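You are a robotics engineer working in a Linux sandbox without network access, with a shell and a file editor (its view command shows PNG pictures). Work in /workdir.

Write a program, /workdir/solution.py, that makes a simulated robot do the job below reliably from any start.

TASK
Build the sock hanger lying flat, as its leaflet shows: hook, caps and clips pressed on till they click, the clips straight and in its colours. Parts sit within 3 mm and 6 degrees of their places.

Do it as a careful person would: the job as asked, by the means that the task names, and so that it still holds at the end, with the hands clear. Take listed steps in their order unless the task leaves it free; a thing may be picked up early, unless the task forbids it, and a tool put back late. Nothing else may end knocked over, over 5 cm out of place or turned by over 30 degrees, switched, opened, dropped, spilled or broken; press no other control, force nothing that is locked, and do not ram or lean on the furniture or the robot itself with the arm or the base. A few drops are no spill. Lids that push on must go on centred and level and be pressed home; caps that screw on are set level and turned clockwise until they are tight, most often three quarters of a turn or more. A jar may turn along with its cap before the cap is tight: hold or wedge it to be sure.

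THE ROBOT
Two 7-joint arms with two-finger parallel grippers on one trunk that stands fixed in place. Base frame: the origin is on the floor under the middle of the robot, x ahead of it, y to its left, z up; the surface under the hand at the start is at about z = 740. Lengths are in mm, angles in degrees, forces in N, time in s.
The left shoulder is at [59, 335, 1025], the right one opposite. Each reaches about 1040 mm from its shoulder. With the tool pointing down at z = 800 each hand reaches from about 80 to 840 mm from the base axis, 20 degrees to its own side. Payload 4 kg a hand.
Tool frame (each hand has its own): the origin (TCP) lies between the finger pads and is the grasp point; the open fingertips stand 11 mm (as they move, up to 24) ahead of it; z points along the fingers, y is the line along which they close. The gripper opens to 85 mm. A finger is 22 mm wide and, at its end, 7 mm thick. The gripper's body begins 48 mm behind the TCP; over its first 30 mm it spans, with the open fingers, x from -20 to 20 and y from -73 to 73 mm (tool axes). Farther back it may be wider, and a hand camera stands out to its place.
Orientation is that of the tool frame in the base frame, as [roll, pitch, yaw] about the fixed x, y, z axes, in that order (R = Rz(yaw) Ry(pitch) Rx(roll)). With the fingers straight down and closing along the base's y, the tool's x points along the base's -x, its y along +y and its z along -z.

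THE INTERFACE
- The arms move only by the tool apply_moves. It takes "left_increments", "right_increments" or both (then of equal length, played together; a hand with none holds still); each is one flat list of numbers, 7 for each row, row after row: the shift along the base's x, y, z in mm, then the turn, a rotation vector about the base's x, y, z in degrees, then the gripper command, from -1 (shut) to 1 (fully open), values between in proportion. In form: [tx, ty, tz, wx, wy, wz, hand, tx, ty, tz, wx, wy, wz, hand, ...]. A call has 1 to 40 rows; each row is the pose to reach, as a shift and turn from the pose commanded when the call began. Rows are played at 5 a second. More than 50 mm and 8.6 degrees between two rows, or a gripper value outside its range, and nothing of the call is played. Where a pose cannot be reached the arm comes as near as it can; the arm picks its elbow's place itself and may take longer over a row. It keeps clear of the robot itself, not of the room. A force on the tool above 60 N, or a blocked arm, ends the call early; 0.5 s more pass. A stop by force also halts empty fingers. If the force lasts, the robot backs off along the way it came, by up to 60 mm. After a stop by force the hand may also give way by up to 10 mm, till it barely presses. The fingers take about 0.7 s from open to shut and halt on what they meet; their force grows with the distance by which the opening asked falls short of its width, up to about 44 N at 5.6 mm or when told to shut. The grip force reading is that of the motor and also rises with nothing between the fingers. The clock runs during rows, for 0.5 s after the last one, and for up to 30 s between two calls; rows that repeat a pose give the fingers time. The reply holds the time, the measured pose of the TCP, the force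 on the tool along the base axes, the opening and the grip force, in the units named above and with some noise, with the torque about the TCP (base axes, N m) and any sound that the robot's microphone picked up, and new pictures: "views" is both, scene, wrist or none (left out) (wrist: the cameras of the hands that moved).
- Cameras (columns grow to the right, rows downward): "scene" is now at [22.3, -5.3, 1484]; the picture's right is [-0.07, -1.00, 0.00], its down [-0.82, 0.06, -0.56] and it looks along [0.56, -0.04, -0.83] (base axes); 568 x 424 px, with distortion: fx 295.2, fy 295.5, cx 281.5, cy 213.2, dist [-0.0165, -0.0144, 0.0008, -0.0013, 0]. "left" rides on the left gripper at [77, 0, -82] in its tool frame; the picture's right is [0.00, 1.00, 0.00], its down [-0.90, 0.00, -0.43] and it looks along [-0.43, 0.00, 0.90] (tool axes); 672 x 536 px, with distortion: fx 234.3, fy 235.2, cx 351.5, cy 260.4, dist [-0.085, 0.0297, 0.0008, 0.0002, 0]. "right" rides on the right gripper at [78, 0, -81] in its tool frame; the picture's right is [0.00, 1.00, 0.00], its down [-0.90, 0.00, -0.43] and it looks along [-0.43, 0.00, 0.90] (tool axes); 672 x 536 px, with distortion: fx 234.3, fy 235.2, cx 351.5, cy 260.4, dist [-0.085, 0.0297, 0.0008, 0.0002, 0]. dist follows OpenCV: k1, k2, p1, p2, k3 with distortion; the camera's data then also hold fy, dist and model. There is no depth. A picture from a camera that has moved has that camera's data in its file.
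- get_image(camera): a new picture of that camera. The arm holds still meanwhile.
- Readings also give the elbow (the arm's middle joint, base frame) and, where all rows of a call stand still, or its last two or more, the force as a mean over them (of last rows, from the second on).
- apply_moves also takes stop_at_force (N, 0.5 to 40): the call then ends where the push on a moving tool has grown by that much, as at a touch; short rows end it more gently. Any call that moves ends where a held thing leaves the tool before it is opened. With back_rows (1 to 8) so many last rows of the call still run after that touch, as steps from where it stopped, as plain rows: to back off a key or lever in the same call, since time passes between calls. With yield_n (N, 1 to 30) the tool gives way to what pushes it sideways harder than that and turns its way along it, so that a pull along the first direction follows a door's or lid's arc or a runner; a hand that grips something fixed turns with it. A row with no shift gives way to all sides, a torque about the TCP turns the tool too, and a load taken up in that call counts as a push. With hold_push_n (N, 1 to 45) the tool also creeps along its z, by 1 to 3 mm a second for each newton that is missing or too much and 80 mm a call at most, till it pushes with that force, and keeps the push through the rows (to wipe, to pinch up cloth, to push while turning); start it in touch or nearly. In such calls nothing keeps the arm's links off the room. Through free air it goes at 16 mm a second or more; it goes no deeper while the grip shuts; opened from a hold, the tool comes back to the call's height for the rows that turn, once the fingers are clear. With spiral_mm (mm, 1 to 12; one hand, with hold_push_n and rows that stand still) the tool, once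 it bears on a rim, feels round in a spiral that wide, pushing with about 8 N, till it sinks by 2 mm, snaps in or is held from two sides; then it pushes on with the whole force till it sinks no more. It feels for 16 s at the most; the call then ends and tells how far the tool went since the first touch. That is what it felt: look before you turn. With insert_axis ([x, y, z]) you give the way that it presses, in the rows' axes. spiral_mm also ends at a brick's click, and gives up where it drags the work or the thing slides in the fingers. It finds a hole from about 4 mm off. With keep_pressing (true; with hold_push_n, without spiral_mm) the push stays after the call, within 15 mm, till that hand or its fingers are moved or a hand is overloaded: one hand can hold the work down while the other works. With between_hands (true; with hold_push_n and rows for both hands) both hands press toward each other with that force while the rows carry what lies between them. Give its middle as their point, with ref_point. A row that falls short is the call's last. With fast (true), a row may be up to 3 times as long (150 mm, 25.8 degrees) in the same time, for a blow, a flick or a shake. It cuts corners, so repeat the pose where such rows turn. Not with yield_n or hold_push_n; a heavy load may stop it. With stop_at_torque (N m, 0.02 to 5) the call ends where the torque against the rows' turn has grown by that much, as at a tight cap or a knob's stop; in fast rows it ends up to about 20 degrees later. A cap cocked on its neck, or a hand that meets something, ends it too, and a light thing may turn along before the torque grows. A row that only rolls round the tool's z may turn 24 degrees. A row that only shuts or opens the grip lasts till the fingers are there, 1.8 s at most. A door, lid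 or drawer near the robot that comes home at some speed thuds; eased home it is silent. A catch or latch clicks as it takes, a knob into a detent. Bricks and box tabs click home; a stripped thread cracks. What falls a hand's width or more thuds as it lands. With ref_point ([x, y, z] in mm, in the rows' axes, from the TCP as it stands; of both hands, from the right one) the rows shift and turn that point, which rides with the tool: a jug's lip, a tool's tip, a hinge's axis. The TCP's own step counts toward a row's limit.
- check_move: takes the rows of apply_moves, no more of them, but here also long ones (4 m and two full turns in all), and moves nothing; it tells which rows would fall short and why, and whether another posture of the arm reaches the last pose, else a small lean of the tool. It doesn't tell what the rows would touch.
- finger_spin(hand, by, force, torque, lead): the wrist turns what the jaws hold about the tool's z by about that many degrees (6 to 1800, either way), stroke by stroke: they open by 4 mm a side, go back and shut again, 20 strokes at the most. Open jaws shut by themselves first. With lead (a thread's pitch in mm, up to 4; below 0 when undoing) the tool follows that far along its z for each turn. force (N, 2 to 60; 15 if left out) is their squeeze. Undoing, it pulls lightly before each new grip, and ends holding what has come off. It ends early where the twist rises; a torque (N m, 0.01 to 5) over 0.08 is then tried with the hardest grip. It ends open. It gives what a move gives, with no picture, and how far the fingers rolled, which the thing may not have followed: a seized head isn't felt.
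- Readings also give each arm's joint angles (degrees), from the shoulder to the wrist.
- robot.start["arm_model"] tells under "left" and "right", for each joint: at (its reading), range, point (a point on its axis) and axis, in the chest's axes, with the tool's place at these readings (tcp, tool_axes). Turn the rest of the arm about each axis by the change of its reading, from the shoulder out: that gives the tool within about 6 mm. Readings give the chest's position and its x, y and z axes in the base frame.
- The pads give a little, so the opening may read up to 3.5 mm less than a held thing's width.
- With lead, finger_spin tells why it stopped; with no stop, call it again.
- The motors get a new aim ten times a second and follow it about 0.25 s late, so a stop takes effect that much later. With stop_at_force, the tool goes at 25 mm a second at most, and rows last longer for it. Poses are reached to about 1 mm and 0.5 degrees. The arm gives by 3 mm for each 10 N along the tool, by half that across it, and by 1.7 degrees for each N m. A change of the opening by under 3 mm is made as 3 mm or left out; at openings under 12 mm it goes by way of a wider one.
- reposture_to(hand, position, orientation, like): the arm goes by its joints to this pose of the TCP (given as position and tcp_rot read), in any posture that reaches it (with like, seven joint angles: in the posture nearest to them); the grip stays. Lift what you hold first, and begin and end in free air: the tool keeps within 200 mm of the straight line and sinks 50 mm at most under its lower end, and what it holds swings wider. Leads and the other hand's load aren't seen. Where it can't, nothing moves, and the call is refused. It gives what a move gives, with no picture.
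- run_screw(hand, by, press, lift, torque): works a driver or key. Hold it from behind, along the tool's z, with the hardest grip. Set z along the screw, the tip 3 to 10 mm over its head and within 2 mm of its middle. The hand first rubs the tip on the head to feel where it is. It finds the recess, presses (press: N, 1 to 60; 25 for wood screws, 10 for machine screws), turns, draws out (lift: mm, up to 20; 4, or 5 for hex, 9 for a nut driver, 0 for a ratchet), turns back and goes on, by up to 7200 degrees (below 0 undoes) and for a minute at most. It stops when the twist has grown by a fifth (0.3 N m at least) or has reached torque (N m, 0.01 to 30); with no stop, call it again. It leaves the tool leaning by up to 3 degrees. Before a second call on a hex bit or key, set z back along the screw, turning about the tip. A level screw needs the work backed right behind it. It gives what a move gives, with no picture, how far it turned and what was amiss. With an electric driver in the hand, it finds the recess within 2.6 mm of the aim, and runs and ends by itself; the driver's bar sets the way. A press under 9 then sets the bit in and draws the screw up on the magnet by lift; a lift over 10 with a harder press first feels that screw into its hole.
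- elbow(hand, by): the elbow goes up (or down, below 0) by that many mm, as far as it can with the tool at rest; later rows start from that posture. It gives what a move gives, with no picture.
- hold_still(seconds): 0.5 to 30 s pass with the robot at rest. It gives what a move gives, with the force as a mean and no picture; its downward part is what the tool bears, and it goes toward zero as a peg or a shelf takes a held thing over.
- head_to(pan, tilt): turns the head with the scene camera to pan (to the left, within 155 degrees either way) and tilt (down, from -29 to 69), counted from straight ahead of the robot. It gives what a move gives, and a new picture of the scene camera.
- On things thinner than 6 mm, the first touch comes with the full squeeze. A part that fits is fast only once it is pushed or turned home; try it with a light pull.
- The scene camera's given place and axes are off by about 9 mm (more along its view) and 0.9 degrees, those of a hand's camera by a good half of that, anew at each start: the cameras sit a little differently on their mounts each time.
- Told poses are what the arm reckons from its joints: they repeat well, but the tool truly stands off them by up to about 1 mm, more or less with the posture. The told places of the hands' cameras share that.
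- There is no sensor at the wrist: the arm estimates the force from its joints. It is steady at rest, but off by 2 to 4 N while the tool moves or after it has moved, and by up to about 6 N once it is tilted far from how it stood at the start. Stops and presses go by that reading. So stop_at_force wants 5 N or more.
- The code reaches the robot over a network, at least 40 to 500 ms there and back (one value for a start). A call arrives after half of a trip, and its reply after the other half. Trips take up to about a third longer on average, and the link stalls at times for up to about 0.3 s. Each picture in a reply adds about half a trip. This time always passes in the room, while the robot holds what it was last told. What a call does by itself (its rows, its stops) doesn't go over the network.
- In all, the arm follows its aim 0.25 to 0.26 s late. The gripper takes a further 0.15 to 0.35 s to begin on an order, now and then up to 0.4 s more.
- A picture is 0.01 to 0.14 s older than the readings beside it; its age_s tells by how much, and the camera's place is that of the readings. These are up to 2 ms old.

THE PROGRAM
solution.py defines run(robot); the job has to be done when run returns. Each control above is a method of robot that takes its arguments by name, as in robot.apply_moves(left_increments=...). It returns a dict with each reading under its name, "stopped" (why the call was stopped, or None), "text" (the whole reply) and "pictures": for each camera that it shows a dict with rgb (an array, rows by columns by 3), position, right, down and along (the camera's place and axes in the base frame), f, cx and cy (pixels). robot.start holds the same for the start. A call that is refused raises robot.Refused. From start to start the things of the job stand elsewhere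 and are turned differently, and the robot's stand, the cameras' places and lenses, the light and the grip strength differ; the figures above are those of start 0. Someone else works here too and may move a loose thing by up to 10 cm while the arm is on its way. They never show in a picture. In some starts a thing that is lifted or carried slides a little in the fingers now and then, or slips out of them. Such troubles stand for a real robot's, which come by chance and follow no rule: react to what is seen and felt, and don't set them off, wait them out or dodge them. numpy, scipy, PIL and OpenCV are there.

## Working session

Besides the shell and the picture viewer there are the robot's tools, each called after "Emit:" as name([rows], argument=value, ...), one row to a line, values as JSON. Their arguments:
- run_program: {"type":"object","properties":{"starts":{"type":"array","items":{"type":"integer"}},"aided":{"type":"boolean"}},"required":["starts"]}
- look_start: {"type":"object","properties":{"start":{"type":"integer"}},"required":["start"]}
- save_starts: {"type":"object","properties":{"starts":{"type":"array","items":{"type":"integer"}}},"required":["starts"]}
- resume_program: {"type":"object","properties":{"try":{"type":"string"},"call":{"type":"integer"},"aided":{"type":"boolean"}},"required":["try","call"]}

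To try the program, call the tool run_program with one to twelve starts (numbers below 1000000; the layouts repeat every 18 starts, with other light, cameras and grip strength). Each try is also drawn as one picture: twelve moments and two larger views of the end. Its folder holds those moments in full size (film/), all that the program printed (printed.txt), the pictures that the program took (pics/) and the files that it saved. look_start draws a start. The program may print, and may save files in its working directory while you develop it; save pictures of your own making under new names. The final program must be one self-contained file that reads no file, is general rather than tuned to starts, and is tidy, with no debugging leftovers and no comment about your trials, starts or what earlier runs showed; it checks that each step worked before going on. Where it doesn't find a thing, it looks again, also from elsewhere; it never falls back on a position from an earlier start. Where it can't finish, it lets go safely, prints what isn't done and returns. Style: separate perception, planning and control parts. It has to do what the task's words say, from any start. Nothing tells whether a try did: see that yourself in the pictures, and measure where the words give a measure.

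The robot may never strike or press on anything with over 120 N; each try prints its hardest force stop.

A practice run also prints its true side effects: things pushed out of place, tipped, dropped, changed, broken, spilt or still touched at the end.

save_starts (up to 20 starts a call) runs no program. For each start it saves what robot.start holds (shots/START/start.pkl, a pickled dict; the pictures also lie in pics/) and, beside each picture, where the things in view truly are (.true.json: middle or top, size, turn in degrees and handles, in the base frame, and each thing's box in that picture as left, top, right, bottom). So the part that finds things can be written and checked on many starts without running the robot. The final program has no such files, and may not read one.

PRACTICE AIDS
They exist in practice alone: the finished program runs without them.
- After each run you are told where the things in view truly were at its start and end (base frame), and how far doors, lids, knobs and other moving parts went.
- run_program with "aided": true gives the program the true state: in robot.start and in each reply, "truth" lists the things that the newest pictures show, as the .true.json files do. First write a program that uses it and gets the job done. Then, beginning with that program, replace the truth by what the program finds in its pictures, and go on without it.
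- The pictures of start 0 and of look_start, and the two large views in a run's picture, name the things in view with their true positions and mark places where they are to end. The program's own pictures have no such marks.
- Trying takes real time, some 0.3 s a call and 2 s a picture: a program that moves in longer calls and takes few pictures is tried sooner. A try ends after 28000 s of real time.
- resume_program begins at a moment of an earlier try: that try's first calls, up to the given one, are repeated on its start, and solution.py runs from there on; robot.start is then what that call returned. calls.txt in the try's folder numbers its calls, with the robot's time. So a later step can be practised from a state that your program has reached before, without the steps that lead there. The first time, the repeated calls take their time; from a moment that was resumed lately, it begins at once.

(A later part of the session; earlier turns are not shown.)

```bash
            views = []
            for arm in self.arms.values():
                arm.go(shift(ahead, 280 * arm.reach.outward, 1000) @ tool_axes(0, pitch))
                views.append(arm.look())
            board = find_board(views)
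            if board is None:
                continue
            for view in views:
                view.camera.cast = measure_cast(view, board)
            frame = find_frame(views, board)
            if frame is not None:
                return Scene(board, 40.0, frame)
        raise Trouble('the board with the frame is nowhere to be seen')

    def survey(self):
        """Looks over the working hand's half of the table, and learns from the frame how its camera sits."""
        scene, arm = self.scene, self.arm
        outward, first_mount = arm.reach.outward, arm.camera.mount
        for _ in range(3):
            views = [self.view_of(apply(scene.board, [ahead, 280 * outward, 0]), 330, pitch=pitch, ray=-pitch)
                     for ahead, pitch in ((-30, 0), (70, 15))]
            views += [self.view_of(apply(scene.frame.pose, [25, 0, 10]), gap, [yaw * outward], 10, roll * outward, -10)
                      for gap, yaw, roll in ((250, -70, 0), (250, 60, 0), (220, 0, -25), (160, 0, 0), (300, 0, 0))]
            views = [view for view in views if view]
            frame, found = calibrate(views, scene.frame.pose)
            if found > 0.8:
                arm.camera.calibrated = True
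                scene.frame.pose = frame
                return views
            arm.camera.mount = first_mount
            frame = find_frame(views[-1:], scene.board)
            scene.frame.pose = scene.frame.pose if frame is None else frame
        raise Trouble(f"the {arm.side} camera's pictures of the frame don't agree")

    def read_leaflet(self):
        """Finds the leaflet and reads the clips' colours from it."""
        scene = self.scene
        for aside in (0, -120, 120):
            view = self.view_of(apply(scene.board, [190, aside, 0]), 260, pitch=18, ray=0)
            scene.leaflet = view and find_leaflet(view, scene.board)
            if scene.leaflet is None:
                continue
            self.set_room(leaflet=scene.leaflet, leaflet_width=LEAFLET_WIDTH + 20)
            scene.observe(view, apply(scene.board, [190, aside, 0]), 250)
            plan = apply(scene.leaflet, on_leaflet(PLAN_MIDDLE, 30.0))
            for side, gap in itertools.product(sorted(SIDES, key=lambda side: side != self.arm.side), (180, 160, 200)):
                self.use(side)
                view = self.view_of(plan, gap, [heading(scene.leaflet)], pitch=20, ray=5)
                leaflet = view and find_leaflet(view, scene.board)
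                colours = leaflet is not None and read_colours(view, leaflet)
                if colours:
                    return colours
        raise Trouble("the leaflet can't be read")

    def get_ready(self):
        scene = self.scene = self.find_workplace()
        self.set_room(middle=scene.board[1, 3], half_width=TABLE_WIDTH / 2 - 10,
                      leaflet=scene.board @ shift(BOARD_DEPTH / 2 + 40, 0, -BOARD_THICKNESS))
        for arm, other in itertools.permutations(self.arms.values()):
            arm.reach.set_room(other_hand=place_of(other.reach.parking) + [30, 0, 0])
        self.arm, views, levels = self.arms['right'], [], []
        for side in SIDES:
            self.use(side)
            views += self.survey()
            levels.append(scene.frame.pose[2, 3] + FACE_SEEMS_LOWER)
        board = level_fit(views, BOARD, 'wood', at_height(scene.board, np.mean(levels)), [10, 5, 3])[0]
        scene.board, scene.rim = board, find_rim(views, board)
        scene.frame.pose = at_height(scene.frame.pose, scene.level)
        scene.steps = building_steps(*self.read_leaflet())
        for view in views:
            height = view.pose[2, 3] - scene.level
            if height > 270:
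                scene.observe(view, place_of(view.pose), 0.95 * height)
        scene.fresh = []
        self.planner = Planner(scene, {side: arm.reach for side, arm in self.arms.items()})

    # ---- looking for things

    def look_around(self, point, gap, radius, yaw=0.0):
        """Brings what is known around a point up to date. Returns the picture, or None."""
        view = self.view_of(point, gap, yaw + np.array([0, 45, -45, 90, -90, 180]))
        if view:
            self.scene.observe(view, point, radius)
        return view

    def look_at(self, part, yaw):
        scene = self.scene
        if part is scene.frame:
            self.review()
            scene.fresh = [part]
        elif not self.look_around(part.middle, 290 if part.kind == 'bar' else 185, 110, yaw):
            raise Trouble(f"the {part.name} can't be seen")

    def review(self):
        """Looks at the whole work from above."""
        scene = self.scene
        middle = apply(scene.frame.pose, [-40, 0, 0])
        for gap, yaw in ((290, 0), (350, 30), (350, -30)):
            view = self.view_of(middle, gap, [yaw, yaw + 45, yaw - 45], pitch=10, ray=-18)
            if view and scene.locate_work(view):
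                scene.observe(view, middle, 240)
                return view
        raise Trouble("the work can't be found")

    def search(self, slots):
        """Goes over the table till a new part for one of the slots shows."""
        scene, names = self.scene, {f'{slot.colour} {slot.kind}' for slot in slots}
        for part in scene.loose:
            part.failures += part.name in names
        known = [part for part in scene.loose if part.name in names]
        stops = [part.middle for part in known]
        stops += [apply(scene.board, [x, y, 0]) for y in (0, 220, 440, -220, -440) for x in (-120, 20, 170)]
        self.searches += 1
        for point in stops:
            self.use(self.planner.nearer_side(point))
            self.look_around(point, 250 - 25 * (self.searches % 3), 170, yaw=40 * (self.searches % 3 - 1))
            if self.planner.next_plan(slots, self.arm.side):
                return
        raise Trouble(f'no {" or ".join(sorted(names))} can be found and taken')

    def check_load(self, view):
        """Sees how the held part really lies in the fingers."""
        arm = self.arm
        part = find_held(view, arm.held)
        if arm.width < arm.grasp.width / 2 - 2:
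            raise Trouble(f'the {part.name} has slipped out of the fingers')
        if part.score > 0.45:
            arm.grasp.grip = inverse(arm.pose) @ part.pose
        return part.score > 0.45

    # ---- handling parts

    def pick(self, grasp):
        arm, part, level = self.arm, grasp.part, self.scene.level
        above = shift(z=24) @ grasp.tool
        arm.opening = grasp.opening
        arm.go(arm.raised(above, level), above, then=[grasp.tool])
        arm.settle(above)
        if arm.lower(grasp.tool, 10, 4) > 2:
            raise Trouble(f'the fingers met something at the {part.name}')
        arm.set_opening(0)
        if not max(3.0, grasp.width / 2) < arm.width < grasp.opening - 2:
            raise Trouble(f'the fingers missed the {part.name}')
        missed_by = inverse(grasp.tool) @ arm.pose
        grasp.grip = shift(0, missed_by[1, 3], 0) @ inverse(missed_by) @ grasp.grip
        arm.grasp = grasp
        self.scene.take(part)
        arm.move(shift(z=8) @ arm.pose, arm.raised(arm.pose, level), row_shift=20)

    def let_go(self):
        """Opens the fingers a little, and draws them back and up."""
        arm = self.arm
        arm.set_opening(arm.width + RELEASE_GAP)
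        arm.grasp = None
        back = arm.pose @ shift(z=-22) if arm.pose[2, 2] > -0.85 else shift(z=14) @ arm.pose
        arm.move(back, arm.raised(back, self.scene.level), row_shift=15)

    def lay_down(self, target):
        """Carries the held part to a pose on the board and lets it go there."""
        arm, scene, part = self.arm, self.scene, self.arm.grasp.part
        tool = target @ inverse(arm.grasp.grip)
        arm.go(arm.raised(tool, scene.level), then=[tool])
        view = arm.look()
        self.check_load(view)
        scene.observe(view, apply(target, MIDDLES[part.kind]), 100, arm.held)
        if scene.relief(scene.others(part)).space(apply(target, CLOUDS[part.kind])).min() < 3:
            raise Trouble(f'something lies where the {part.name} was to go')
        tool = let_go_at(arm.grasp, target, scene.level) @ inverse(arm.grasp.grip)
        arm.move(shift(z=22) @ tool)
        arm.lower(tool, 8, 4)
        rest = tipped(part)[1]
        landed = replace(arm.held, pose=arm.held.pose @ inverse(tipped(part)[0]), rest=0)
        part.pose = lying(part.kind, rest, *arm.held.middle[:2], landed.yaw, scene.level)
        part.rest, part.doubted = rest, False
        scene.loose.append(part)
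        scene.fresh, scene.passed_on = [], part
        self.let_go()

    def thread(self, start, goal, tries):
        """Lowers an eye from just above its pin to well down it. Returns whether it went on."""
        arm, search = self.arm, PinSearch()
        for _ in range(tries):
            offset = shift(*search.next_offset())
            arm.settle(offset @ start)
            if arm.lower(offset @ goal, 8, 1.5) < 0.62 * (start[2, 3] - goal[2, 3] - 3):
                return True
            search.missed(place_of(arm.pose) - place_of(start))
            arm.move(shift(z=start[2, 3] - arm.pose[2, 3] + 1) @ arm.pose)
        return False

    def thread_link(self, slot, tries):
        """Tilts the link onto the bar's pin first, then draws the bar along till the frame's pin fits too."""
        arm, scene = self.arm, self.scene
        seat, tool = scene.place(slot), inverse(arm.grasp.grip)
        pin = apply(scene.bar.pose, [0, slot.seat[1, 3], END_PIN_TOP])
        tilted = turn(z=heading(seat)) @ turn(y=-5) @ shift(RAIL_SPACING / 2)
        start, goal = (shift(*pin + height * UP) @ tilted @ tool for height in (3, -5.5))
        arm.move(shift(z=6) @ start, row_shift=20)
        if not self.thread(start, goal, tries):
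            return False
        pin = apply(seat, [-RAIL_SPACING / 2, 0, pin[2] - seat[2, 3] - 5.5])
        if not self.thread(shift(*pin) @ tilted @ tool, shift(z=0.5) @ seat @ tool, 2 * tries):
            return False
        arm.lower(at_height(arm.pose, (seat @ tool)[2, 3]), 8, 1.5)
        return True

    def bring_onto_pin(self, slot):
        arm, scene = self.arm, self.scene
        rails = [scene.frame, scene.bar] if slot.kind == 'link' else [getattr(scene, slot.base)]
        for tries in (3, 5, 8):
            hover, seat = (pose @ inverse(arm.grasp.grip) for pose in (hover_pose(slot, scene.place(slot)), scene.place(slot)))
            arm.go(arm.raised(hover, scene.level), hover, then=[seat])
            view = arm.look()
            if not self.check_load(view):
                raise Trouble(f'the part for {slot.name} is held badly')
            if min([scene.track(view, rail, arm.held) for rail in rails]) < 0.5:
                raise Trouble('the work has moved')
            seat = scene.place(slot) @ inverse(arm.grasp.grip)
            lowest = shift(z=4 if slot.kind == 'hook' else 0) @ seat
            if headroom(scene.relief(scene.others(None)), lowest, hand_points(arm.width, arm.width + RELEASE_GAP, -1)) < 0:
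                raise Trouble(f'the fingers have no room at {slot.name}')
            if slot.kind == 'link':
                done = self.thread_link(slot, tries)
            else:
                arm.move(at_height(seat, hover[2, 3]), row_shift=20)
                done = self.thread(shift(z=PIN_DEPTH + 3) @ seat, seat, tries)
            if done:
                return
            arm.move(arm.raised(arm.pose, scene.level), row_shift=10)
        raise Trouble(f"the pin for {slot.name} wasn't found")

    def press_with_fingertips(self, slot, place):
        """Presses a part that sits on its pin with the shut fingertips."""
        arm, level = self.arm, self.scene.level
        for pose in pressing_poses(slot, place):
            above = shift(z=12) @ pose
            if arm.try_going(arm.raised(above, level), then=[pose]):
                arm.set_opening(0)
                arm.settle(above)
                if arm.lower(shift(z=-3) @ pose, 8, 1.5) < 7:
                    arm.press(apply(arm.pose, [0, 0, finger_reach(0)]), PRESS_FORCES, 5)
                arm.move(arm.raised(arm.pose, level), row_shift=15)
                return

    def mount(self, slot):
        """Brings the held part onto its pin, presses it home and checks it."""
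        arm, scene, part = self.arm, self.scene, self.arm.grasp.part
        arm.clicked = False
        self.bring_onto_pin(slot)
        place = at_height(arm.held.pose, scene.place(slot)[2, 3])
        if slot.kind in ('cap', 'clip'):
            arm.lower(shift(z=-2) @ at_height(arm.pose, (place @ inverse(arm.grasp.grip))[2, 3]), 8, 1.5)
            arm.press((place_of(place) + place_of(arm.pose)) / 2, PRESS_FORCES, 4)
        part.pose = place
        scene.loose.append(part)
        try:
            self.let_go()
            if slot.kind != 'link' and not arm.clicked:
                self.press_with_fingertips(slot, place)
        finally:
            if arm.clicked:
                scene.fill(slot, part)
        if slot.kind != 'link' and not arm.clicked:
            raise Trouble(f"{slot.name} didn't click")
        self.check_seat(slot, part)

    def check_seat(self, slot, part):
        arm, scene = self.arm, self.scene
        arm.set_opening(FULL_OPENING)
        view = arm.look()
        scene.loose = [other for other in scene.loose if other is not part]
        offset, found = scene.seat_error(view, slot)
        if slot.kind == 'link':
            if found < 0.4 or np.hypot(*offset[:2, 3]) > 2.5 or abs(heading(offset)) > 3:
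                scene.loose.append(part)
                raise Trouble(f"{slot.name} doesn't lie on its pins")
            scene.fill(slot, part)

    # ---- the job

    def advance(self, slots):
        """Takes one step toward filling the slots."""
        scene, planner = self.scene, self.planner
        for part, slot in itertools.product(scene.fresh, slots):
            if part.kind == slot.kind in ('frame', 'bar') and planner.in_place(part, slot):
                return scene.fill(slot, part)
        for part, slot in itertools.product(scene.loose, slots):
            if part.kind == slot.kind in ('frame', 'bar') and planner.in_place(part, slot):
                self.part = part
                return self.look_at(part, part.yaw + 90)
        plan = planner.next_plan(slots, self.arm.side)
        if plan is None:
            return self.search(slots)
        self.part = plan.grasp.part
        if plan.side != self.arm.side or self.part not in scene.fresh:
            self.use(plan.side)
            return self.look_at(self.part, heading(plan.grasp.tool @ DOWN))
        self.pick(plan.grasp)
        if plan.slot:
            self.mount(plan.slot)
        else:
            self.lay_down(plan.target)

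    def recover(self):
        """After trouble: frees the hand, and looks again at all that may have changed."""
        arm, scene = self.arm, self.scene
        if arm.grasp:
            arm.set_opening(0)
        if arm.grasp and arm.width < arm.grasp.width / 2 - 2:
            if arm.grasp.part is scene.frame:
                scene.loose.append(scene.frame)
            arm.grasp = None
        if not arm.grasp and arm.opening == 0 and arm.width > 2:
            arm.set_opening(arm.width + RELEASE_GAP)
        below = np.r_[arm.pose[:2, 3], scene.level]
        arm.move(arm.raised(arm.pose, scene.level), row_shift=10)
        if arm.grasp:
            keep_free = [] if arm.grasp.part.kind in ('frame', 'bar') else scene.planned()
            target = self.planner.free_spot(arm.grasp, arm.side, keep_free)
            target = self.planner.free_spot(arm.grasp, arm.side, []) if target is None else target
            if target is None:
                raise Trouble(f'there is no room for the {arm.grasp.part.name}')
            self.lay_down(target)
        self.review()
        self.look_around(below, 230, 170)
        scene.fresh = []

    def build(self):
        troubles, disturbed, self.part, self.searches = 0, False, None, 0
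        for _ in range(MOST_STEPS):
            try:
                if disturbed:
                    self.recover()
                    disturbed = False
                slots = self.scene.next_slots()
                if not slots:
                    return
                self.advance(slots)
            except (Trouble, self.robot.Refused) as trouble:
                troubles, disturbed = troubles + 1, True
                print(f'Trouble: {trouble}')
                if troubles > MOST_TROUBLES:
                    raise Trouble('too much went wrong') from trouble
                if self.part:
                    self.part.failures += 1
                    self.part.doubted = bool(self.arm.grasp) or self.part.failures > 1
                    self.part = None
        raise Trouble('the job makes no headway')

    def withdraw(self):
        """Sets down whatever is held and takes the hand away."""
        arm = self.arm
        if arm.grasp:
            held = apply(arm.held.pose, HULLS[arm.held.kind])
            arm.lower(shift(z=self.scene.level - BOARD_THICKNESS - held[:, 2].min()) @ arm.pose, 8, 4)
            self.let_go()
        if self.scene:
            arm.move(arm.raised(arm.pose, self.scene.level), row_shift=10)
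            self.park()


def run(robot):
    builder = Builder(robot)
    for stage in (lambda: (builder.get_ready(), builder.build()), builder.withdraw):
        try:
            stage()
        except (Trouble, robot.Refused) as trouble:
            print(f'Stopped: {trouble}')
    slots = builder.scene.slots if builder.scene else []
    undone = [slot.name for slot in slots if not slot.filled] if slots else ['the whole hanger']
    print('Not done: ' + ', '.join(undone) if undone else 'The sock hanger is built.')
E
python3 - <<'E'
def sub(f,a,b):
    s=open(f).read(); assert s.count(a)==1,(f,a,s.count(a)); open(f,'w').write(s.replace(a,b))
f='src/10_parts.py'
sub(f,"RAIL_HEIGHT = 10.0\n","RAIL_WIDTH, RAIL_HEIGHT = 18.0, 10.0\n")
sub(f,"beam((0, -160), (0, 160), 18, bottom","beam((0, -160), (0, 160), RAIL_WIDTH, bottom")
sub(f,"""    failures: int = 0  # how often something went wrong with it
""","""    failures: int = 0  # how often something went wrong with it
    doubted: bool = False  # it may not lie as it seems to, so it is laid down afresh before it is mounted
""")
sub(f,"FRAME_FACE = triangle(RAIL_HEIGHT)\n","FRAME_FACE = triangle(RAIL_HEIGHT)\nFACE_SEEMS_LOWER = 0.85  # than it is, since its lit edges are rounded\n")
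f='src/30_scene.py'
sub(f,"""        self.fresh = []  # the loose parts that the last picture showed closely
""","""        self.fresh = []  # the loose parts that the last picture showed closely
        self.passed_on = None  # the part that was laid down last
""")
sub(f,"""    def missing(self, kind):
        return [slot for slot in self.slots if slot.kind == kind and not slot.filled]
""","""    def missing(self, kind):
        return [slot for slot in self.slots if slot.kind == kind and not slot.filled]

    def lacks(self, kind):
        return not self.steps or bool(self.missing(kind))

    def next_slots(self):
        \"\"\"The empty slots of the first step that isn't finished.\"\"\"
        return next((empty for step in self.steps if (empty := [slot for slot in step if not slot.filled])), [])
""")
sub(f,"if self.missing('bar') else ())","if self.lacks('bar') else ())")
sub(f,"            if self.missing(kind):\n","            if self.lacks(kind):\n")
sub(f,"""        others = self.others(rail) + ([held] if held else [])
        hidden = view.silhouette([part for part in others if part is not rail], 3)
        targets = [(view, FRAME_FACE if rail is self.frame else SHAPES['bar'], rail.colour, hidden)]
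        caps = [apply(slot.seat, SHAPES['cap'][0]) for slot in self.slots
                if slot.filled and slot.kind == 'cap' and slot.base == rail.kind]
        if caps:
            targets.append((view, caps, 'black', view.silhouette([held] if held else [], 3)))
""","""        load = view.silhouette([held] if held else [], 3)
        hidden = load | view.silhouette([part for part in self.others(rail) if part is not rail], 3)
        targets = [(view, FRAME_FACE if rail is self.frame else SHAPES['bar'], rail.colour, hidden)]
        linked = [slot.seat[1, 3] for slot in self.slots if slot.kind == 'link' and slot.filled]
        for slot in self.slots:
            if slot.kind == 'cap' and slot.base == rail.kind and slot.seat[1, 3] in linked:
                shape, colour = (SHAPES['cap'], 'black') if slot.filled else (BARE_PIN, rail.colour)
                targets.append((view, [apply(slot.seat, solid) for solid in shape], colour, load))
""")
sub(f,"""    def locate_work(self, view):""","""    def seat_error(self, view, slot):
        \"\"\"How a mounted part lies in the axes of its place, and how well it was seen.\"\"\"
        part = Part(slot.kind, slot.colour, self.place(slot))
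        self.track(view, getattr(self, slot.base), part)
        place = self.place(slot)
        pose, found = fit([(view, SHAPES[slot.kind], slot.colour, None)], place, place,
                          [2, 2, 0, 0, 0, 0 if slot.kind == 'cap' else 5], [8, 5, 3, 2, 2])
        return inverse(place) @ pose, found

    def locate_work(self, view):""")
sub('src/10_parts.py',"FRAME_FACE = triangle(RAIL_HEIGHT)\n","BARE_PIN = disc(0, 0, 3, -0.5, END_PIN_TOP - CAP_SEAT)  # what a link leaves free, in the axes of the cap's seat\nFRAME_FACE = triangle(RAIL_HEIGHT)\n")
E
cat > t_plan.py <<'E'
from dev import *
st_all={}
def scene_of(s):
    D,ws=views_of(s); B,rim,L=LAY[s]
    sc=Scene(B,rim,at_height(CAL[s,'left'][2],749)); sc.leaflet=L
    sc.steps=building_steps('red yellow blue blue yellow red'.split(),'blue red yellow yellow red blue'.split())
    for v in ws:
        h=v.pose[2,3]-749
        if v.tag in('survey','cal') and h>270: sc.observe(v,place_of(v.pose),.95*h)
    n0=len(sc.loose)
    from collections import Counter
    c=Counter(p.name for p in sc.loose)
    for v in ws:
        if v.tag=='part': sc.observe(v,np.array(v.target['centre']),110)
    c2=Counter(p.name for p in sc.loose)
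    print(s,n0,len(sc.loose),dict(c),dict(c2) if c2!=c else '',flush=True)
    return sc,D['start']
if __name__=='__main__':
    out={}
    for s in range(18):
        sc,st=scene_of(s); out[s]=([(p.kind,p.colour,p.pose,p.rest,p.score) for p in sc.loose],st)
    pickle.dump(out,open('data/scenes.pkl','wb'))
E
time python3 t_plan.py
```

```text
0 24 24 {'white frame': 1, 'red clip': 4, 'yellow clip': 4, 'blue clip': 4, 'teal bar': 1, 'black cap': 7, 'grey link': 2, 'teal hook': 1} 
1 23 28 {'white frame': 1, 'red clip': 4, 'yellow clip': 4, 'blue clip': 4, 'teal bar': 1, 'black cap': 6, 'grey link': 2, 'teal hook': 1} {'white frame': 1, 'red clip': 4, 'yellow clip': 4, 'blue clip': 4, 'teal bar': 1, 'black cap': 10, 'grey link': 3, 'teal hook': 1}
2 21 28 {'white frame': 1, 'red clip': 4, 'yellow clip': 4, 'blue clip': 4, 'teal bar': 1, 'black cap': 4, 'grey link': 2, 'teal hook': 1} {'white frame': 1, 'red clip': 4, 'yellow clip': 4, 'blue clip': 4, 'teal bar': 1, 'black cap': 11, 'grey link': 2, 'teal hook': 1}
3 21 25 {'white frame': 1, 'red clip': 4, 'yellow clip': 4, 'blue clip': 4, 'teal bar': 1, 'grey link': 2, 'black cap': 4, 'teal hook': 1} {'white frame': 1, 'red clip': 4, 'yellow clip': 4, 'blue clip': 4, 'teal bar': 1, 'grey link': 2, 'black cap': 8, 'teal hook': 1}
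4 22 23 {'white frame': 1, 'red clip': 4, 'yellow clip': 4, 'blue clip': 4, 'teal bar': 1, 'grey link': 2, 'black cap': 5, 'teal hook': 1} {'white frame': 1, 'red clip': 4, 'yellow clip': 4, 'blue clip': 4, 'teal bar': 1, 'grey link': 2, 'black cap': 6, 'teal hook': 1}
5 21 25 {'white frame': 1, 'red clip': 4, 'yellow clip': 4, 'blue clip': 4, 'teal bar': 1, 'grey link': 2, 'black cap': 4, 'teal hook': 1} {'white frame': 1, 'red clip': 4, 'yellow clip': 4, 'blue clip': 4, 'teal bar': 1, 'grey link': 2, 'black cap': 8, 'teal hook': 1}
6 22 23 {'white frame': 1, 'red clip': 4, 'yellow clip': 4, 'blue clip': 4, 'teal bar': 1, 'grey link': 2, 'black cap': 5, 'teal hook': 1} {'white frame': 1, 'red clip': 4, 'yellow clip': 4, 'blue clip': 4, 'teal bar': 1, 'grey link': 2, 'black cap': 6, 'teal hook': 1}
7 22 28 {'white frame': 1, 'red clip': 4, 'yellow clip': 4, 'blue clip': 4, 'teal bar': 1, 'grey link': 2, 'black cap': 5, 'teal hook': 1} {'white frame': 1, 'red clip': 4, 'yellow clip': 4, 'blue clip': 4, 'teal bar': 1, 'grey link': 2, 'black cap': 11, 'teal hook': 1}
8 20 25 {'white frame': 1, 'red clip': 4, 'yellow clip': 4, 'blue clip': 4, 'teal bar': 1, 'black cap': 4, 'grey link': 1, 'teal hook': 1} {'white frame': 1, 'red clip': 4, 'yellow clip': 4, 'blue clip': 4, 'teal bar': 1, 'black cap': 8, 'grey link': 2, 'teal hook': 1}
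9 20 26 {'white frame': 1, 'red clip': 4, 'yellow clip': 4, 'blue clip': 4, 'teal bar': 1, 'grey link': 1, 'black cap': 4, 'teal hook': 1} {'white frame': 1, 'red clip': 4, 'yellow clip': 4, 'blue clip': 4, 'teal bar': 1, 'grey link': 2, 'black cap': 9, 'teal hook': 1}
10 22 26 {'white frame': 1, 'red clip': 4, 'yellow clip': 4, 'blue clip': 4, 'teal bar': 1, 'grey link': 2, 'black cap': 5, 'teal hook': 1} {'white frame': 1, 'red clip': 4, 'yellow clip': 4, 'blue clip': 4, 'teal bar': 1, 'grey link': 2, 'black cap': 9, 'teal hook': 1}
11 21 23 {'white frame': 1, 'red clip': 4, 'yellow clip': 4, 'blue clip': 4, 'teal bar': 1, 'grey link': 2, 'black cap': 4, 'teal hook': 1} {'white frame': 1, 'red clip': 4, 'yellow clip': 4, 'blue clip': 4, 'teal bar': 1, 'grey link': 2, 'black cap': 6, 'teal hook': 1}
12 21 22 {'white frame': 1, 'red clip': 4, 'yellow clip': 4, 'blue clip': 4, 'teal bar': 1, 'black cap': 4, 'grey link': 2, 'teal hook': 1} {'white frame': 1, 'red clip': 4, 'yellow clip': 4, 'blue clip': 4, 'teal bar': 1, 'black cap': 5, 'grey link': 2, 'teal hook': 1}
Still running in the background as job /tmp/bash_jobs.1000/e90c3550f22c (pid 4394).
```

```bash
cd /workdir; ls; wc -l src/*.py; cat /tmp/bash_jobs.1000/e90c3550f22c/stdout | tail -30; cat /tmp/bash_jobs.1000/e90c3550f22c/rc; cat src/00_head.py src/10_parts.py
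```

```text
ba.py
base.py
cal0.pkl
cam.py
data
dev.py
dev_data.py
kin_test.py
lg
ortho.py
pics
runs
shots
show_true.py
solution.py
src
start0
t_cal.py
t_cap.py
t_col.py
t_crop.py
t_crop2.py
t_find.py
t_lay2.py
t_layout.py
t_leaf.py
t_link.py
t_ov.py
t_ov2.py
t_plan.py
t_shape.py
t_tmp.py
v
    86 src/00_head.py
   193 src/10_parts.py
   254 src/20_view.py
   148 src/24_layout.py
   224 src/26_find.py
   154 src/30_scene.py
   225 src/40_kinematics.py
   277 src/44_plan.py
   134 src/60_arm.py
   433 src/70_job.py
  2128 total
0 24 24 {'white frame': 1, 'red clip': 4, 'yellow clip': 4, 'blue clip': 4, 'teal bar': 1, 'black cap': 7, 'grey link': 2, 'teal hook': 1} 
1 23 28 {'white frame': 1, 'red clip': 4, 'yellow clip': 4, 'blue clip': 4, 'teal bar': 1, 'black cap': 6, 'grey link': 2, 'teal hook': 1} {'white frame': 1, 'red clip': 4, 'yellow clip': 4, 'blue clip': 4, 'teal bar': 1, 'black cap': 10, 'grey link': 3, 'teal hook': 1}
2 21 28 {'white frame': 1, 'red clip': 4, 'yellow clip': 4, 'blue clip': 4, 'teal bar': 1, 'black cap': 4, 'grey link': 2, 'teal hook': 1} {'white frame': 1, 'red clip': 4, 'yellow clip': 4, 'blue clip': 4, 'teal bar': 1, 'black cap': 11, 'grey link': 2, 'teal hook': 1}
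3 21 25 {'white frame': 1, 'red clip': 4, 'yellow clip': 4, 'blue clip': 4, 'teal bar': 1, 'grey link': 2, 'black cap': 4, 'teal hook': 1} {'white frame': 1, 'red clip': 4, 'yellow clip': 4, 'blue clip': 4, 'teal bar': 1, 'grey link': 2, 'black cap': 8, 'teal hook': 1}
4 22 23 {'white frame': 1, 'red clip': 4, 'yellow clip': 4, 'blue clip': 4, 'teal bar': 1, 'grey link': 2, 'black cap': 5, 'teal hook': 1} {'white frame': 1, 'red clip': 4, 'yellow clip': 4, 'blue clip': 4, 'teal bar': 1, 'grey link': 2, 'black cap': 6, 'teal hook': 1}
5 21 25 {'white frame': 1, 'red clip': 4, 'yellow clip': 4, 'blue clip': 4, 'teal bar': 1, 'grey link': 2, 'black cap': 4, 'teal hook': 1} {'white frame': 1, 'red clip': 4, 'yellow clip': 4, 'blue clip': 4, 'teal bar': 1, 'grey link': 2, 'black cap': 8, 'teal hook': 1}
6 22 23 {'white frame': 1, 'red clip': 4, 'yellow clip': 4, 'blue clip': 4, 'teal bar': 1, 'grey link': 2, 'black cap': 5, 'teal hook': 1} {'white frame': 1, 'red clip': 4, 'yellow clip': 4, 'blue clip': 4, 'teal bar': 1, 'grey link': 2, 'black cap': 6, 'teal hook': 1}
7 22 28 {'white frame': 1, 'red clip': 4, 'yellow clip': 4, 'blue clip': 4, 'teal bar': 1, 'grey link': 2, 'black cap': 5, 'teal hook': 1} {'white frame': 1, 'red clip': 4, 'yellow clip': 4, 'blue clip': 4, 'teal bar': 1, 'grey link': 2, 'black cap': 11, 'teal hook': 1}
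8 20 25 {'white frame': 1, 'red clip': 4, 'yellow clip': 4, 'blue clip': 4, 'teal bar': 1, 'black cap': 4, 'grey link': 1, 'teal hook': 1} {'white frame': 1, 'red clip': 4, 'yellow clip': 4, 'blue clip': 4, 'teal bar': 1, 'black cap': 8, 'grey link': 2, 'teal hook': 1}
9 20 26 {'white frame': 1, 'red clip': 4, 'yellow clip': 4, 'blue clip': 4, 'teal bar': 1, 'grey link': 1, 'black cap': 4, 'teal hook': 1} {'white frame': 1, 'red clip': 4, 'yellow clip': 4, 'blue clip': 4, 'teal bar': 1, 'grey link': 2, 'black cap': 9, 'teal hook': 1}
10 22 26 {'white frame': 1, 'red clip': 4, 'yellow clip': 4, 'blue clip': 4, 'teal bar': 1, 'grey link': 2, 'black cap': 5, 'teal hook': 1} {'white frame': 1, 'red clip': 4, 'yellow clip': 4, 'blue clip': 4, 'teal bar': 1, 'grey link': 2, 'black cap': 9, 'teal hook': 1}
11 21 23 {'white frame': 1, 'red clip': 4, 'yellow clip': 4, 'blue clip': 4, 'teal bar': 1, 'grey link': 2, 'black cap': 4, 'teal hook': 1} {'white frame': 1, 'red clip': 4, 'yellow clip': 4, 'blue clip': 4, 'teal bar': 1, 'grey link': 2, 'black cap': 6, 'teal hook': 1}
12 21 22 {'white frame': 1, 'red clip': 4, 'yellow clip': 4, 'blue clip': 4, 'teal bar': 1, 'black cap': 4, 'grey link': 2, 'teal hook': 1} {'white frame': 1, 'red clip': 4, 'yellow clip': 4, 'blue clip': 4, 'teal bar': 1, 'black cap': 5, 'grey link': 2, 'teal hook': 1}
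13 21 25 {'white frame': 1, 'red clip': 4, 'yellow clip': 4, 'blue clip': 4, 'teal bar': 1, 'grey link': 2, 'black cap': 4, 'teal hook': 1} {'white frame': 1, 'red clip': 4, 'yellow clip': 4, 'blue clip': 4, 'teal bar': 1, 'grey link': 2, 'black cap': 8, 'teal hook': 1}
"""Builds the sock hanger that the leaflet shows, with the two hand cameras as the only eyes.

Lengths are in mm, angles in degrees, forces in N. A pose is a 4 x 4 matrix.
"""
import itertools
from dataclasses import dataclass, field, replace
from functools import cached_property

import cv2
import numpy as np
from scipy.spatial import ConvexHull, cKDTree
from scipy.spatial.transform import Rotation


# ======================================================================================
# Geometry
# ======================================================================================

SIDES = ('left', 'right')
UP = np.array([0.0, 0.0, 1.0])


def shift(x=0.0, y=0.0, z=0.0):
    pose = np.eye(4)
    pose[:3, 3] = x, y, z
    return pose


def turn(x=0.0, y=0.0, z=0.0):
    """The pose that turns by a rotation vector."""
    pose = np.eye(4)
    pose[:3, :3] = cv2.Rodrigues(np.radians([x, y, z]).astype(float))[0]
    return pose


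def rotation_vector(pose):
    return Rotation.from_matrix(pose[:3, :3]).as_rotvec(degrees=True)


def inverse(pose):
    result = np.eye(4)
    result[:3, :3] = pose[:3, :3].T
    result[:3, 3] = -pose[:3, :3].T @ pose[:3, 3]
    return result


def apply(pose, points):
    return np.asarray(points, float) @ pose[:3, :3].T + pose[:3, 3]


def place_of(pose):
    return pose[:3, 3].copy()


def at_height(pose, z):
    return shift(z=z - pose[2, 3]) @ pose


def turned_about(pose, point, vector):
    return shift(*point) @ turn(*vector) @ shift(*-np.asarray(point)) @ pose


def heading(pose):
    """The turn of a pose about the vertical, whatever its tilt."""
    return np.degrees(np.arctan2(pose[1, 0] - pose[0, 1], pose[0, 0] + pose[1, 1]))


def wrap(angle):
    return (angle + 180.0) % 360.0 - 180.0


def distance(a, b):
    """The level distance between two poses."""
    return float(np.hypot(*(a[:2, 3] - b[:2, 3])))


DOWN = turn(x=180)


def tool_axes(yaw=0.0, pitch=0.0, roll=0.0):
    """Fingers down, the camera toward yaw; pitch leans the fingertips toward the camera's side."""
    return turn(z=yaw) @ turn(y=-pitch) @ turn(x=roll) @ DOWN


class Trouble(Exception):
    """A step did not go as planned."""


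# ======================================================================================
# The kit. A part's x points toward the hook's end of the finished hanger, its z up from
# its underside. A shape is a list of convex solids, each given by its corners.
# ======================================================================================

def prism(outline, bottom, top):
    return [np.array([[x, y, z] for z in {bottom, top} for x, y in outline], float)]


def box(x0, x1, y0, y1, bottom, top):
    return prism(list(itertools.product((x0, x1), (y0, y1))), bottom, top)


def arc(x, y, radius, angles):
    return [(x + radius * np.cos(a), y + radius * np.sin(a)) for a in np.radians(angles)]


def disc(x, y, radius, bottom, top):
    return prism(arc(x, y, radius, np.arange(0, 360, 15)), bottom, top)


def ring(x, y, inner, outer, bottom, top, first=0.0, last=360.0):
    angles = np.linspace(first, last, 19)
    return [prism(arc(x, y, inner, pair) + arc(x, y, outer, pair), bottom, top)[0]
            for pair in zip(angles, angles[1:])]


def beam(start, end, width, bottom, top):
    """A straight strip in short lengths, so that it can bend with the lens."""
    start, end = np.array(start, float), np.array(end, float)
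    length = np.linalg.norm(end - start)
    across = np.array([start[1] - end[1], end[0] - start[0]]) * width / 2 / length
    stations = np.linspace(start, end, int(length // 25) + 2)
    return [prism([a - across, a + across, b - across, b + across], bottom, top)[0]
            for a, b in zip(stations, stations[1:])]


def mirrored(shape):
    return shape + [solid * [1, -1, 1] for solid in shape]


RAIL_WIDTH, RAIL_HEIGHT = 18.0, 10.0
CLIP_PINS = np.linspace(350, -350, 6) / 3  # along a rail, from left to right
END_PINS = (152.0, -152.0)
SHORT_PIN_TOP, END_PIN_TOP = 18.0, 23.0
APEX = 48.0
RAIL_SPACING = 96.0
FRAME_ON_BOARD = 30.0  # ahead of the board's middle: there the whole hanger lies on the board
CAP_SEAT = 15.0
CLIP_COLOURS = ('red', 'yellow', 'blue')


def rail(bottom):
    return beam((0, -160), (0, 160), RAIL_WIDTH, bottom, RAIL_HEIGHT)


def triangle(bottom):
    struts = mirrored(beam((2.4, 148), (48.15, 8), 11.65, bottom, RAIL_HEIGHT))
    return rail(bottom) + struts + disc(APEX, 0, 12, bottom, RAIL_HEIGHT)


RAIL_PINS = ([disc(0, y, 3, RAIL_HEIGHT, SHORT_PIN_TOP)[0] for y in CLIP_PINS]
             + [disc(0, y, 3, RAIL_HEIGHT, END_PIN_TOP)[0] for y in END_PINS])
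BARE_PIN = disc(0, 0, 3, -0.5, END_PIN_TOP - CAP_SEAT)  # what a link leaves free, in the axes of the cap's seat
FRAME_FACE = triangle(RAIL_HEIGHT)
FACE_SEEMS_LOWER = 0.85  # than it is, since its lit edges are rounded
SHAPES = {
    'frame': triangle(0) + RAIL_PINS + disc(APEX, 0, 3, RAIL_HEIGHT, SHORT_PIN_TOP),
    'bar': rail(0) + disc(9, 0, 9, 0, RAIL_HEIGHT) + RAIL_PINS,
    'hook': (ring(0, 0, 3.4, 7.5, 10, 14) + box(5, 15, -4, 4, 10, 14) + box(14.5, 33, -6, 6, 0, 14)
             + ring(52, 0, 17.7, 25.8, 0, 14, -180, 100)),
    'link': (ring(48, 0, 3.4, 9, 0, 4.5) + ring(-48, 0, 3.4, 9, 0, 4.5) + beam((-43, 0), (43, 0), 12, 0, 4.5)
             + box(-24, 24, -6, 6, 4.5, 13)),
    'clip': (ring(0, 0, 3.4, 7.5, 10, 14) + box(-44, -5, -2.2, 2.2, 10, 14)
             + prism([(-75, -5.3), (-75, 5.3), (-60.5, -7.9), (-60.5, 7.9), (-44, -7.2), (-44, 7.2)], 0, 14)
             + mirrored(prism([(-44, 2.2), (-44, 7.2), (-13, 5.4), (-13, 9.3)], 0, 14))),
    'cap': [np.vstack(disc(0, 0, 8, 0, 9.8) + disc(0, 0, 6.2, 11.5, 11.5) + disc(0, 0, 3, 12, 12))],
}
HULLS = {kind: (corners := np.vstack(shape))[ConvexHull(corners).vertices] for kind, shape in SHAPES.items()}
MIDDLES = {'frame': (10, 0, 5), 'bar': (0, 0, 5), 'hook': (44, 0, 7), 'link': (0, 0, 5),
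           'clip': (-42, 0, 7), 'cap': (0, 0, 6)}
RESTS = {  # the turns after which a part lies still; the first is the right way up
    'frame': [turn()],
    'bar': [turn(), turn(y=90), turn(y=-90)],
    'hook': [turn(), turn(x=180)],
    'link': [turn(), turn(x=111), turn(x=-111)],
    'clip': [turn(), turn(x=90), turn(x=-90), turn(x=180)],
    'cap': [turn(), turn(y=90), turn(y=180)],
}


def cloud(shape, step=1.5):
    """Points along the edges and across the faces of a shape."""
    points = []
    for solid in shape:
        for a, b in itertools.combinations(solid, 2):
            points.append(np.linspace(a, b, int(np.linalg.norm(b - a) / step) + 2))
    points = np.vstack(points)
    return points[np.unique(np.round(points / step), axis=0, return_index=True)[1]]


CLOUDS = {kind: cloud(shape) for kind, shape in SHAPES.items()}


def lying(kind, rest, x, y, yaw, level):
    """The pose of a part that lies on a level surface with its middle over x, y."""
    pose = turn(z=yaw) @ RESTS[kind][rest] @ shift(*-np.array(MIDDLES[kind], float))
    return shift(x, y, level - apply(pose, HULLS[kind])[:, 2].min()) @ pose


@dataclass(eq=False)
class Part:
    kind: str
    colour: str
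    pose: np.ndarray
    rest: int = 0  # which of RESTS it lies in
    score: float = 0.0  # how well it matched the picture
    handled: int = 0  # how often it was taken up
    failures: int = 0  # how often something went wrong with it
    doubted: bool = False  # it may not lie as it seems to, so it is laid down afresh before it is mounted

    @property
    def middle(self):
        return apply(self.pose, MIDDLES[self.kind])

    @property
    def lean(self):
        """Its pose without the turn of its rest."""
        return self.pose @ inverse(RESTS[self.kind][self.rest])

    @property
    def yaw(self):
        return heading(self.lean)

    @property
    def tilt(self):
        return np.degrees(np.arccos(min(1.0, self.lean[2, 2])))

    @property
    def name(self):
        return f'{self.colour} {self.kind}'


@dataclass(eq=False)
class Slot:
    """A part's place in the finished hanger."""
    kind: str
    colour: str
    base: str  # what it sits on
    seat: np.ndarray  # its pose in the axes of that
    name: str
    filled: bool = False


def building_steps(frame_colours, bar_colours):
    """The leaflet's steps in their order, each as the slots that it fills."""
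    ends = list(zip(SIDES, END_PINS))
    return [
        [Slot('frame', 'white', 'board', shift(FRAME_ON_BOARD), 'the frame')],
        [Slot('hook', 'teal', 'frame', shift(APEX), 'the hook')],
        [Slot('bar', 'teal', 'frame', shift(-RAIL_SPACING), 'the bar')],
        [Slot('link', 'grey', 'frame', shift(-RAIL_SPACING / 2, y, RAIL_HEIGHT), f'the {side} link')
         for side, y in ends],
        [Slot('cap', 'black', base, shift(0, y, CAP_SEAT), f"the {base}'s {side} cap")
         for base in ('frame', 'bar') for side, y in ends],
        *([Slot('clip', colour, base, shift(0, y), f"the {base}'s clip {number}")
           for number, (colour, y) in enumerate(zip(colours, CLIP_PINS), 1)]
          for base, colours in (('frame', frame_colours), ('bar', bar_colours)))]


BOARD_DEPTH, BOARD_WIDTH, BOARD_THICKNESS = 340.0, 880.0, 9.0
BOARD = [box(x, x + 34, y, y + 40, 0, 0)[0] for x in np.arange(-170, 170, 34) for y in np.arange(-440, 440, 40)]
TABLE_HEIGHT, TABLE_WIDTH = 740.0, 1240.0
LEAFLET_WIDTH, LEAFLET_HEIGHT, LEAFLET_LEAN = 420.0, 297.0, 30.0


def finger_reach(width):
    """How far the fingertips stand ahead of the grasp point."""
    return 24 - 57 + np.sqrt(57 ** 2 - (width / 2 - 6) ** 2)


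def hand_shape(width):
    """The gripper as its own camera sees it."""
    half, tip = width / 2, finger_reach(width)
    finger = (box(-11, 11, half, half + 7.5, tip - 38, tip)
              + [np.array([[x, y, z] for x in (-12, 12)
                           for y, z in ((half + 2, tip - 18), (half + 9, tip - 18), (half + 2, tip - 45),
                                        (half + 30, tip - 45), (half + 30, tip - 56))])]
              + [np.array([[x, y, z] for x in (-20, 20)
                           for y, z in ((half, tip - 41), (half + 32, tip - 48), (6, -85), (75, -85))])])
    return mirrored(finger) + box(-20, 20, -40, 40, -85, -47)cat: /tmp/bash_jobs.1000/e90c3550f22c/rc: No such file or directory
```

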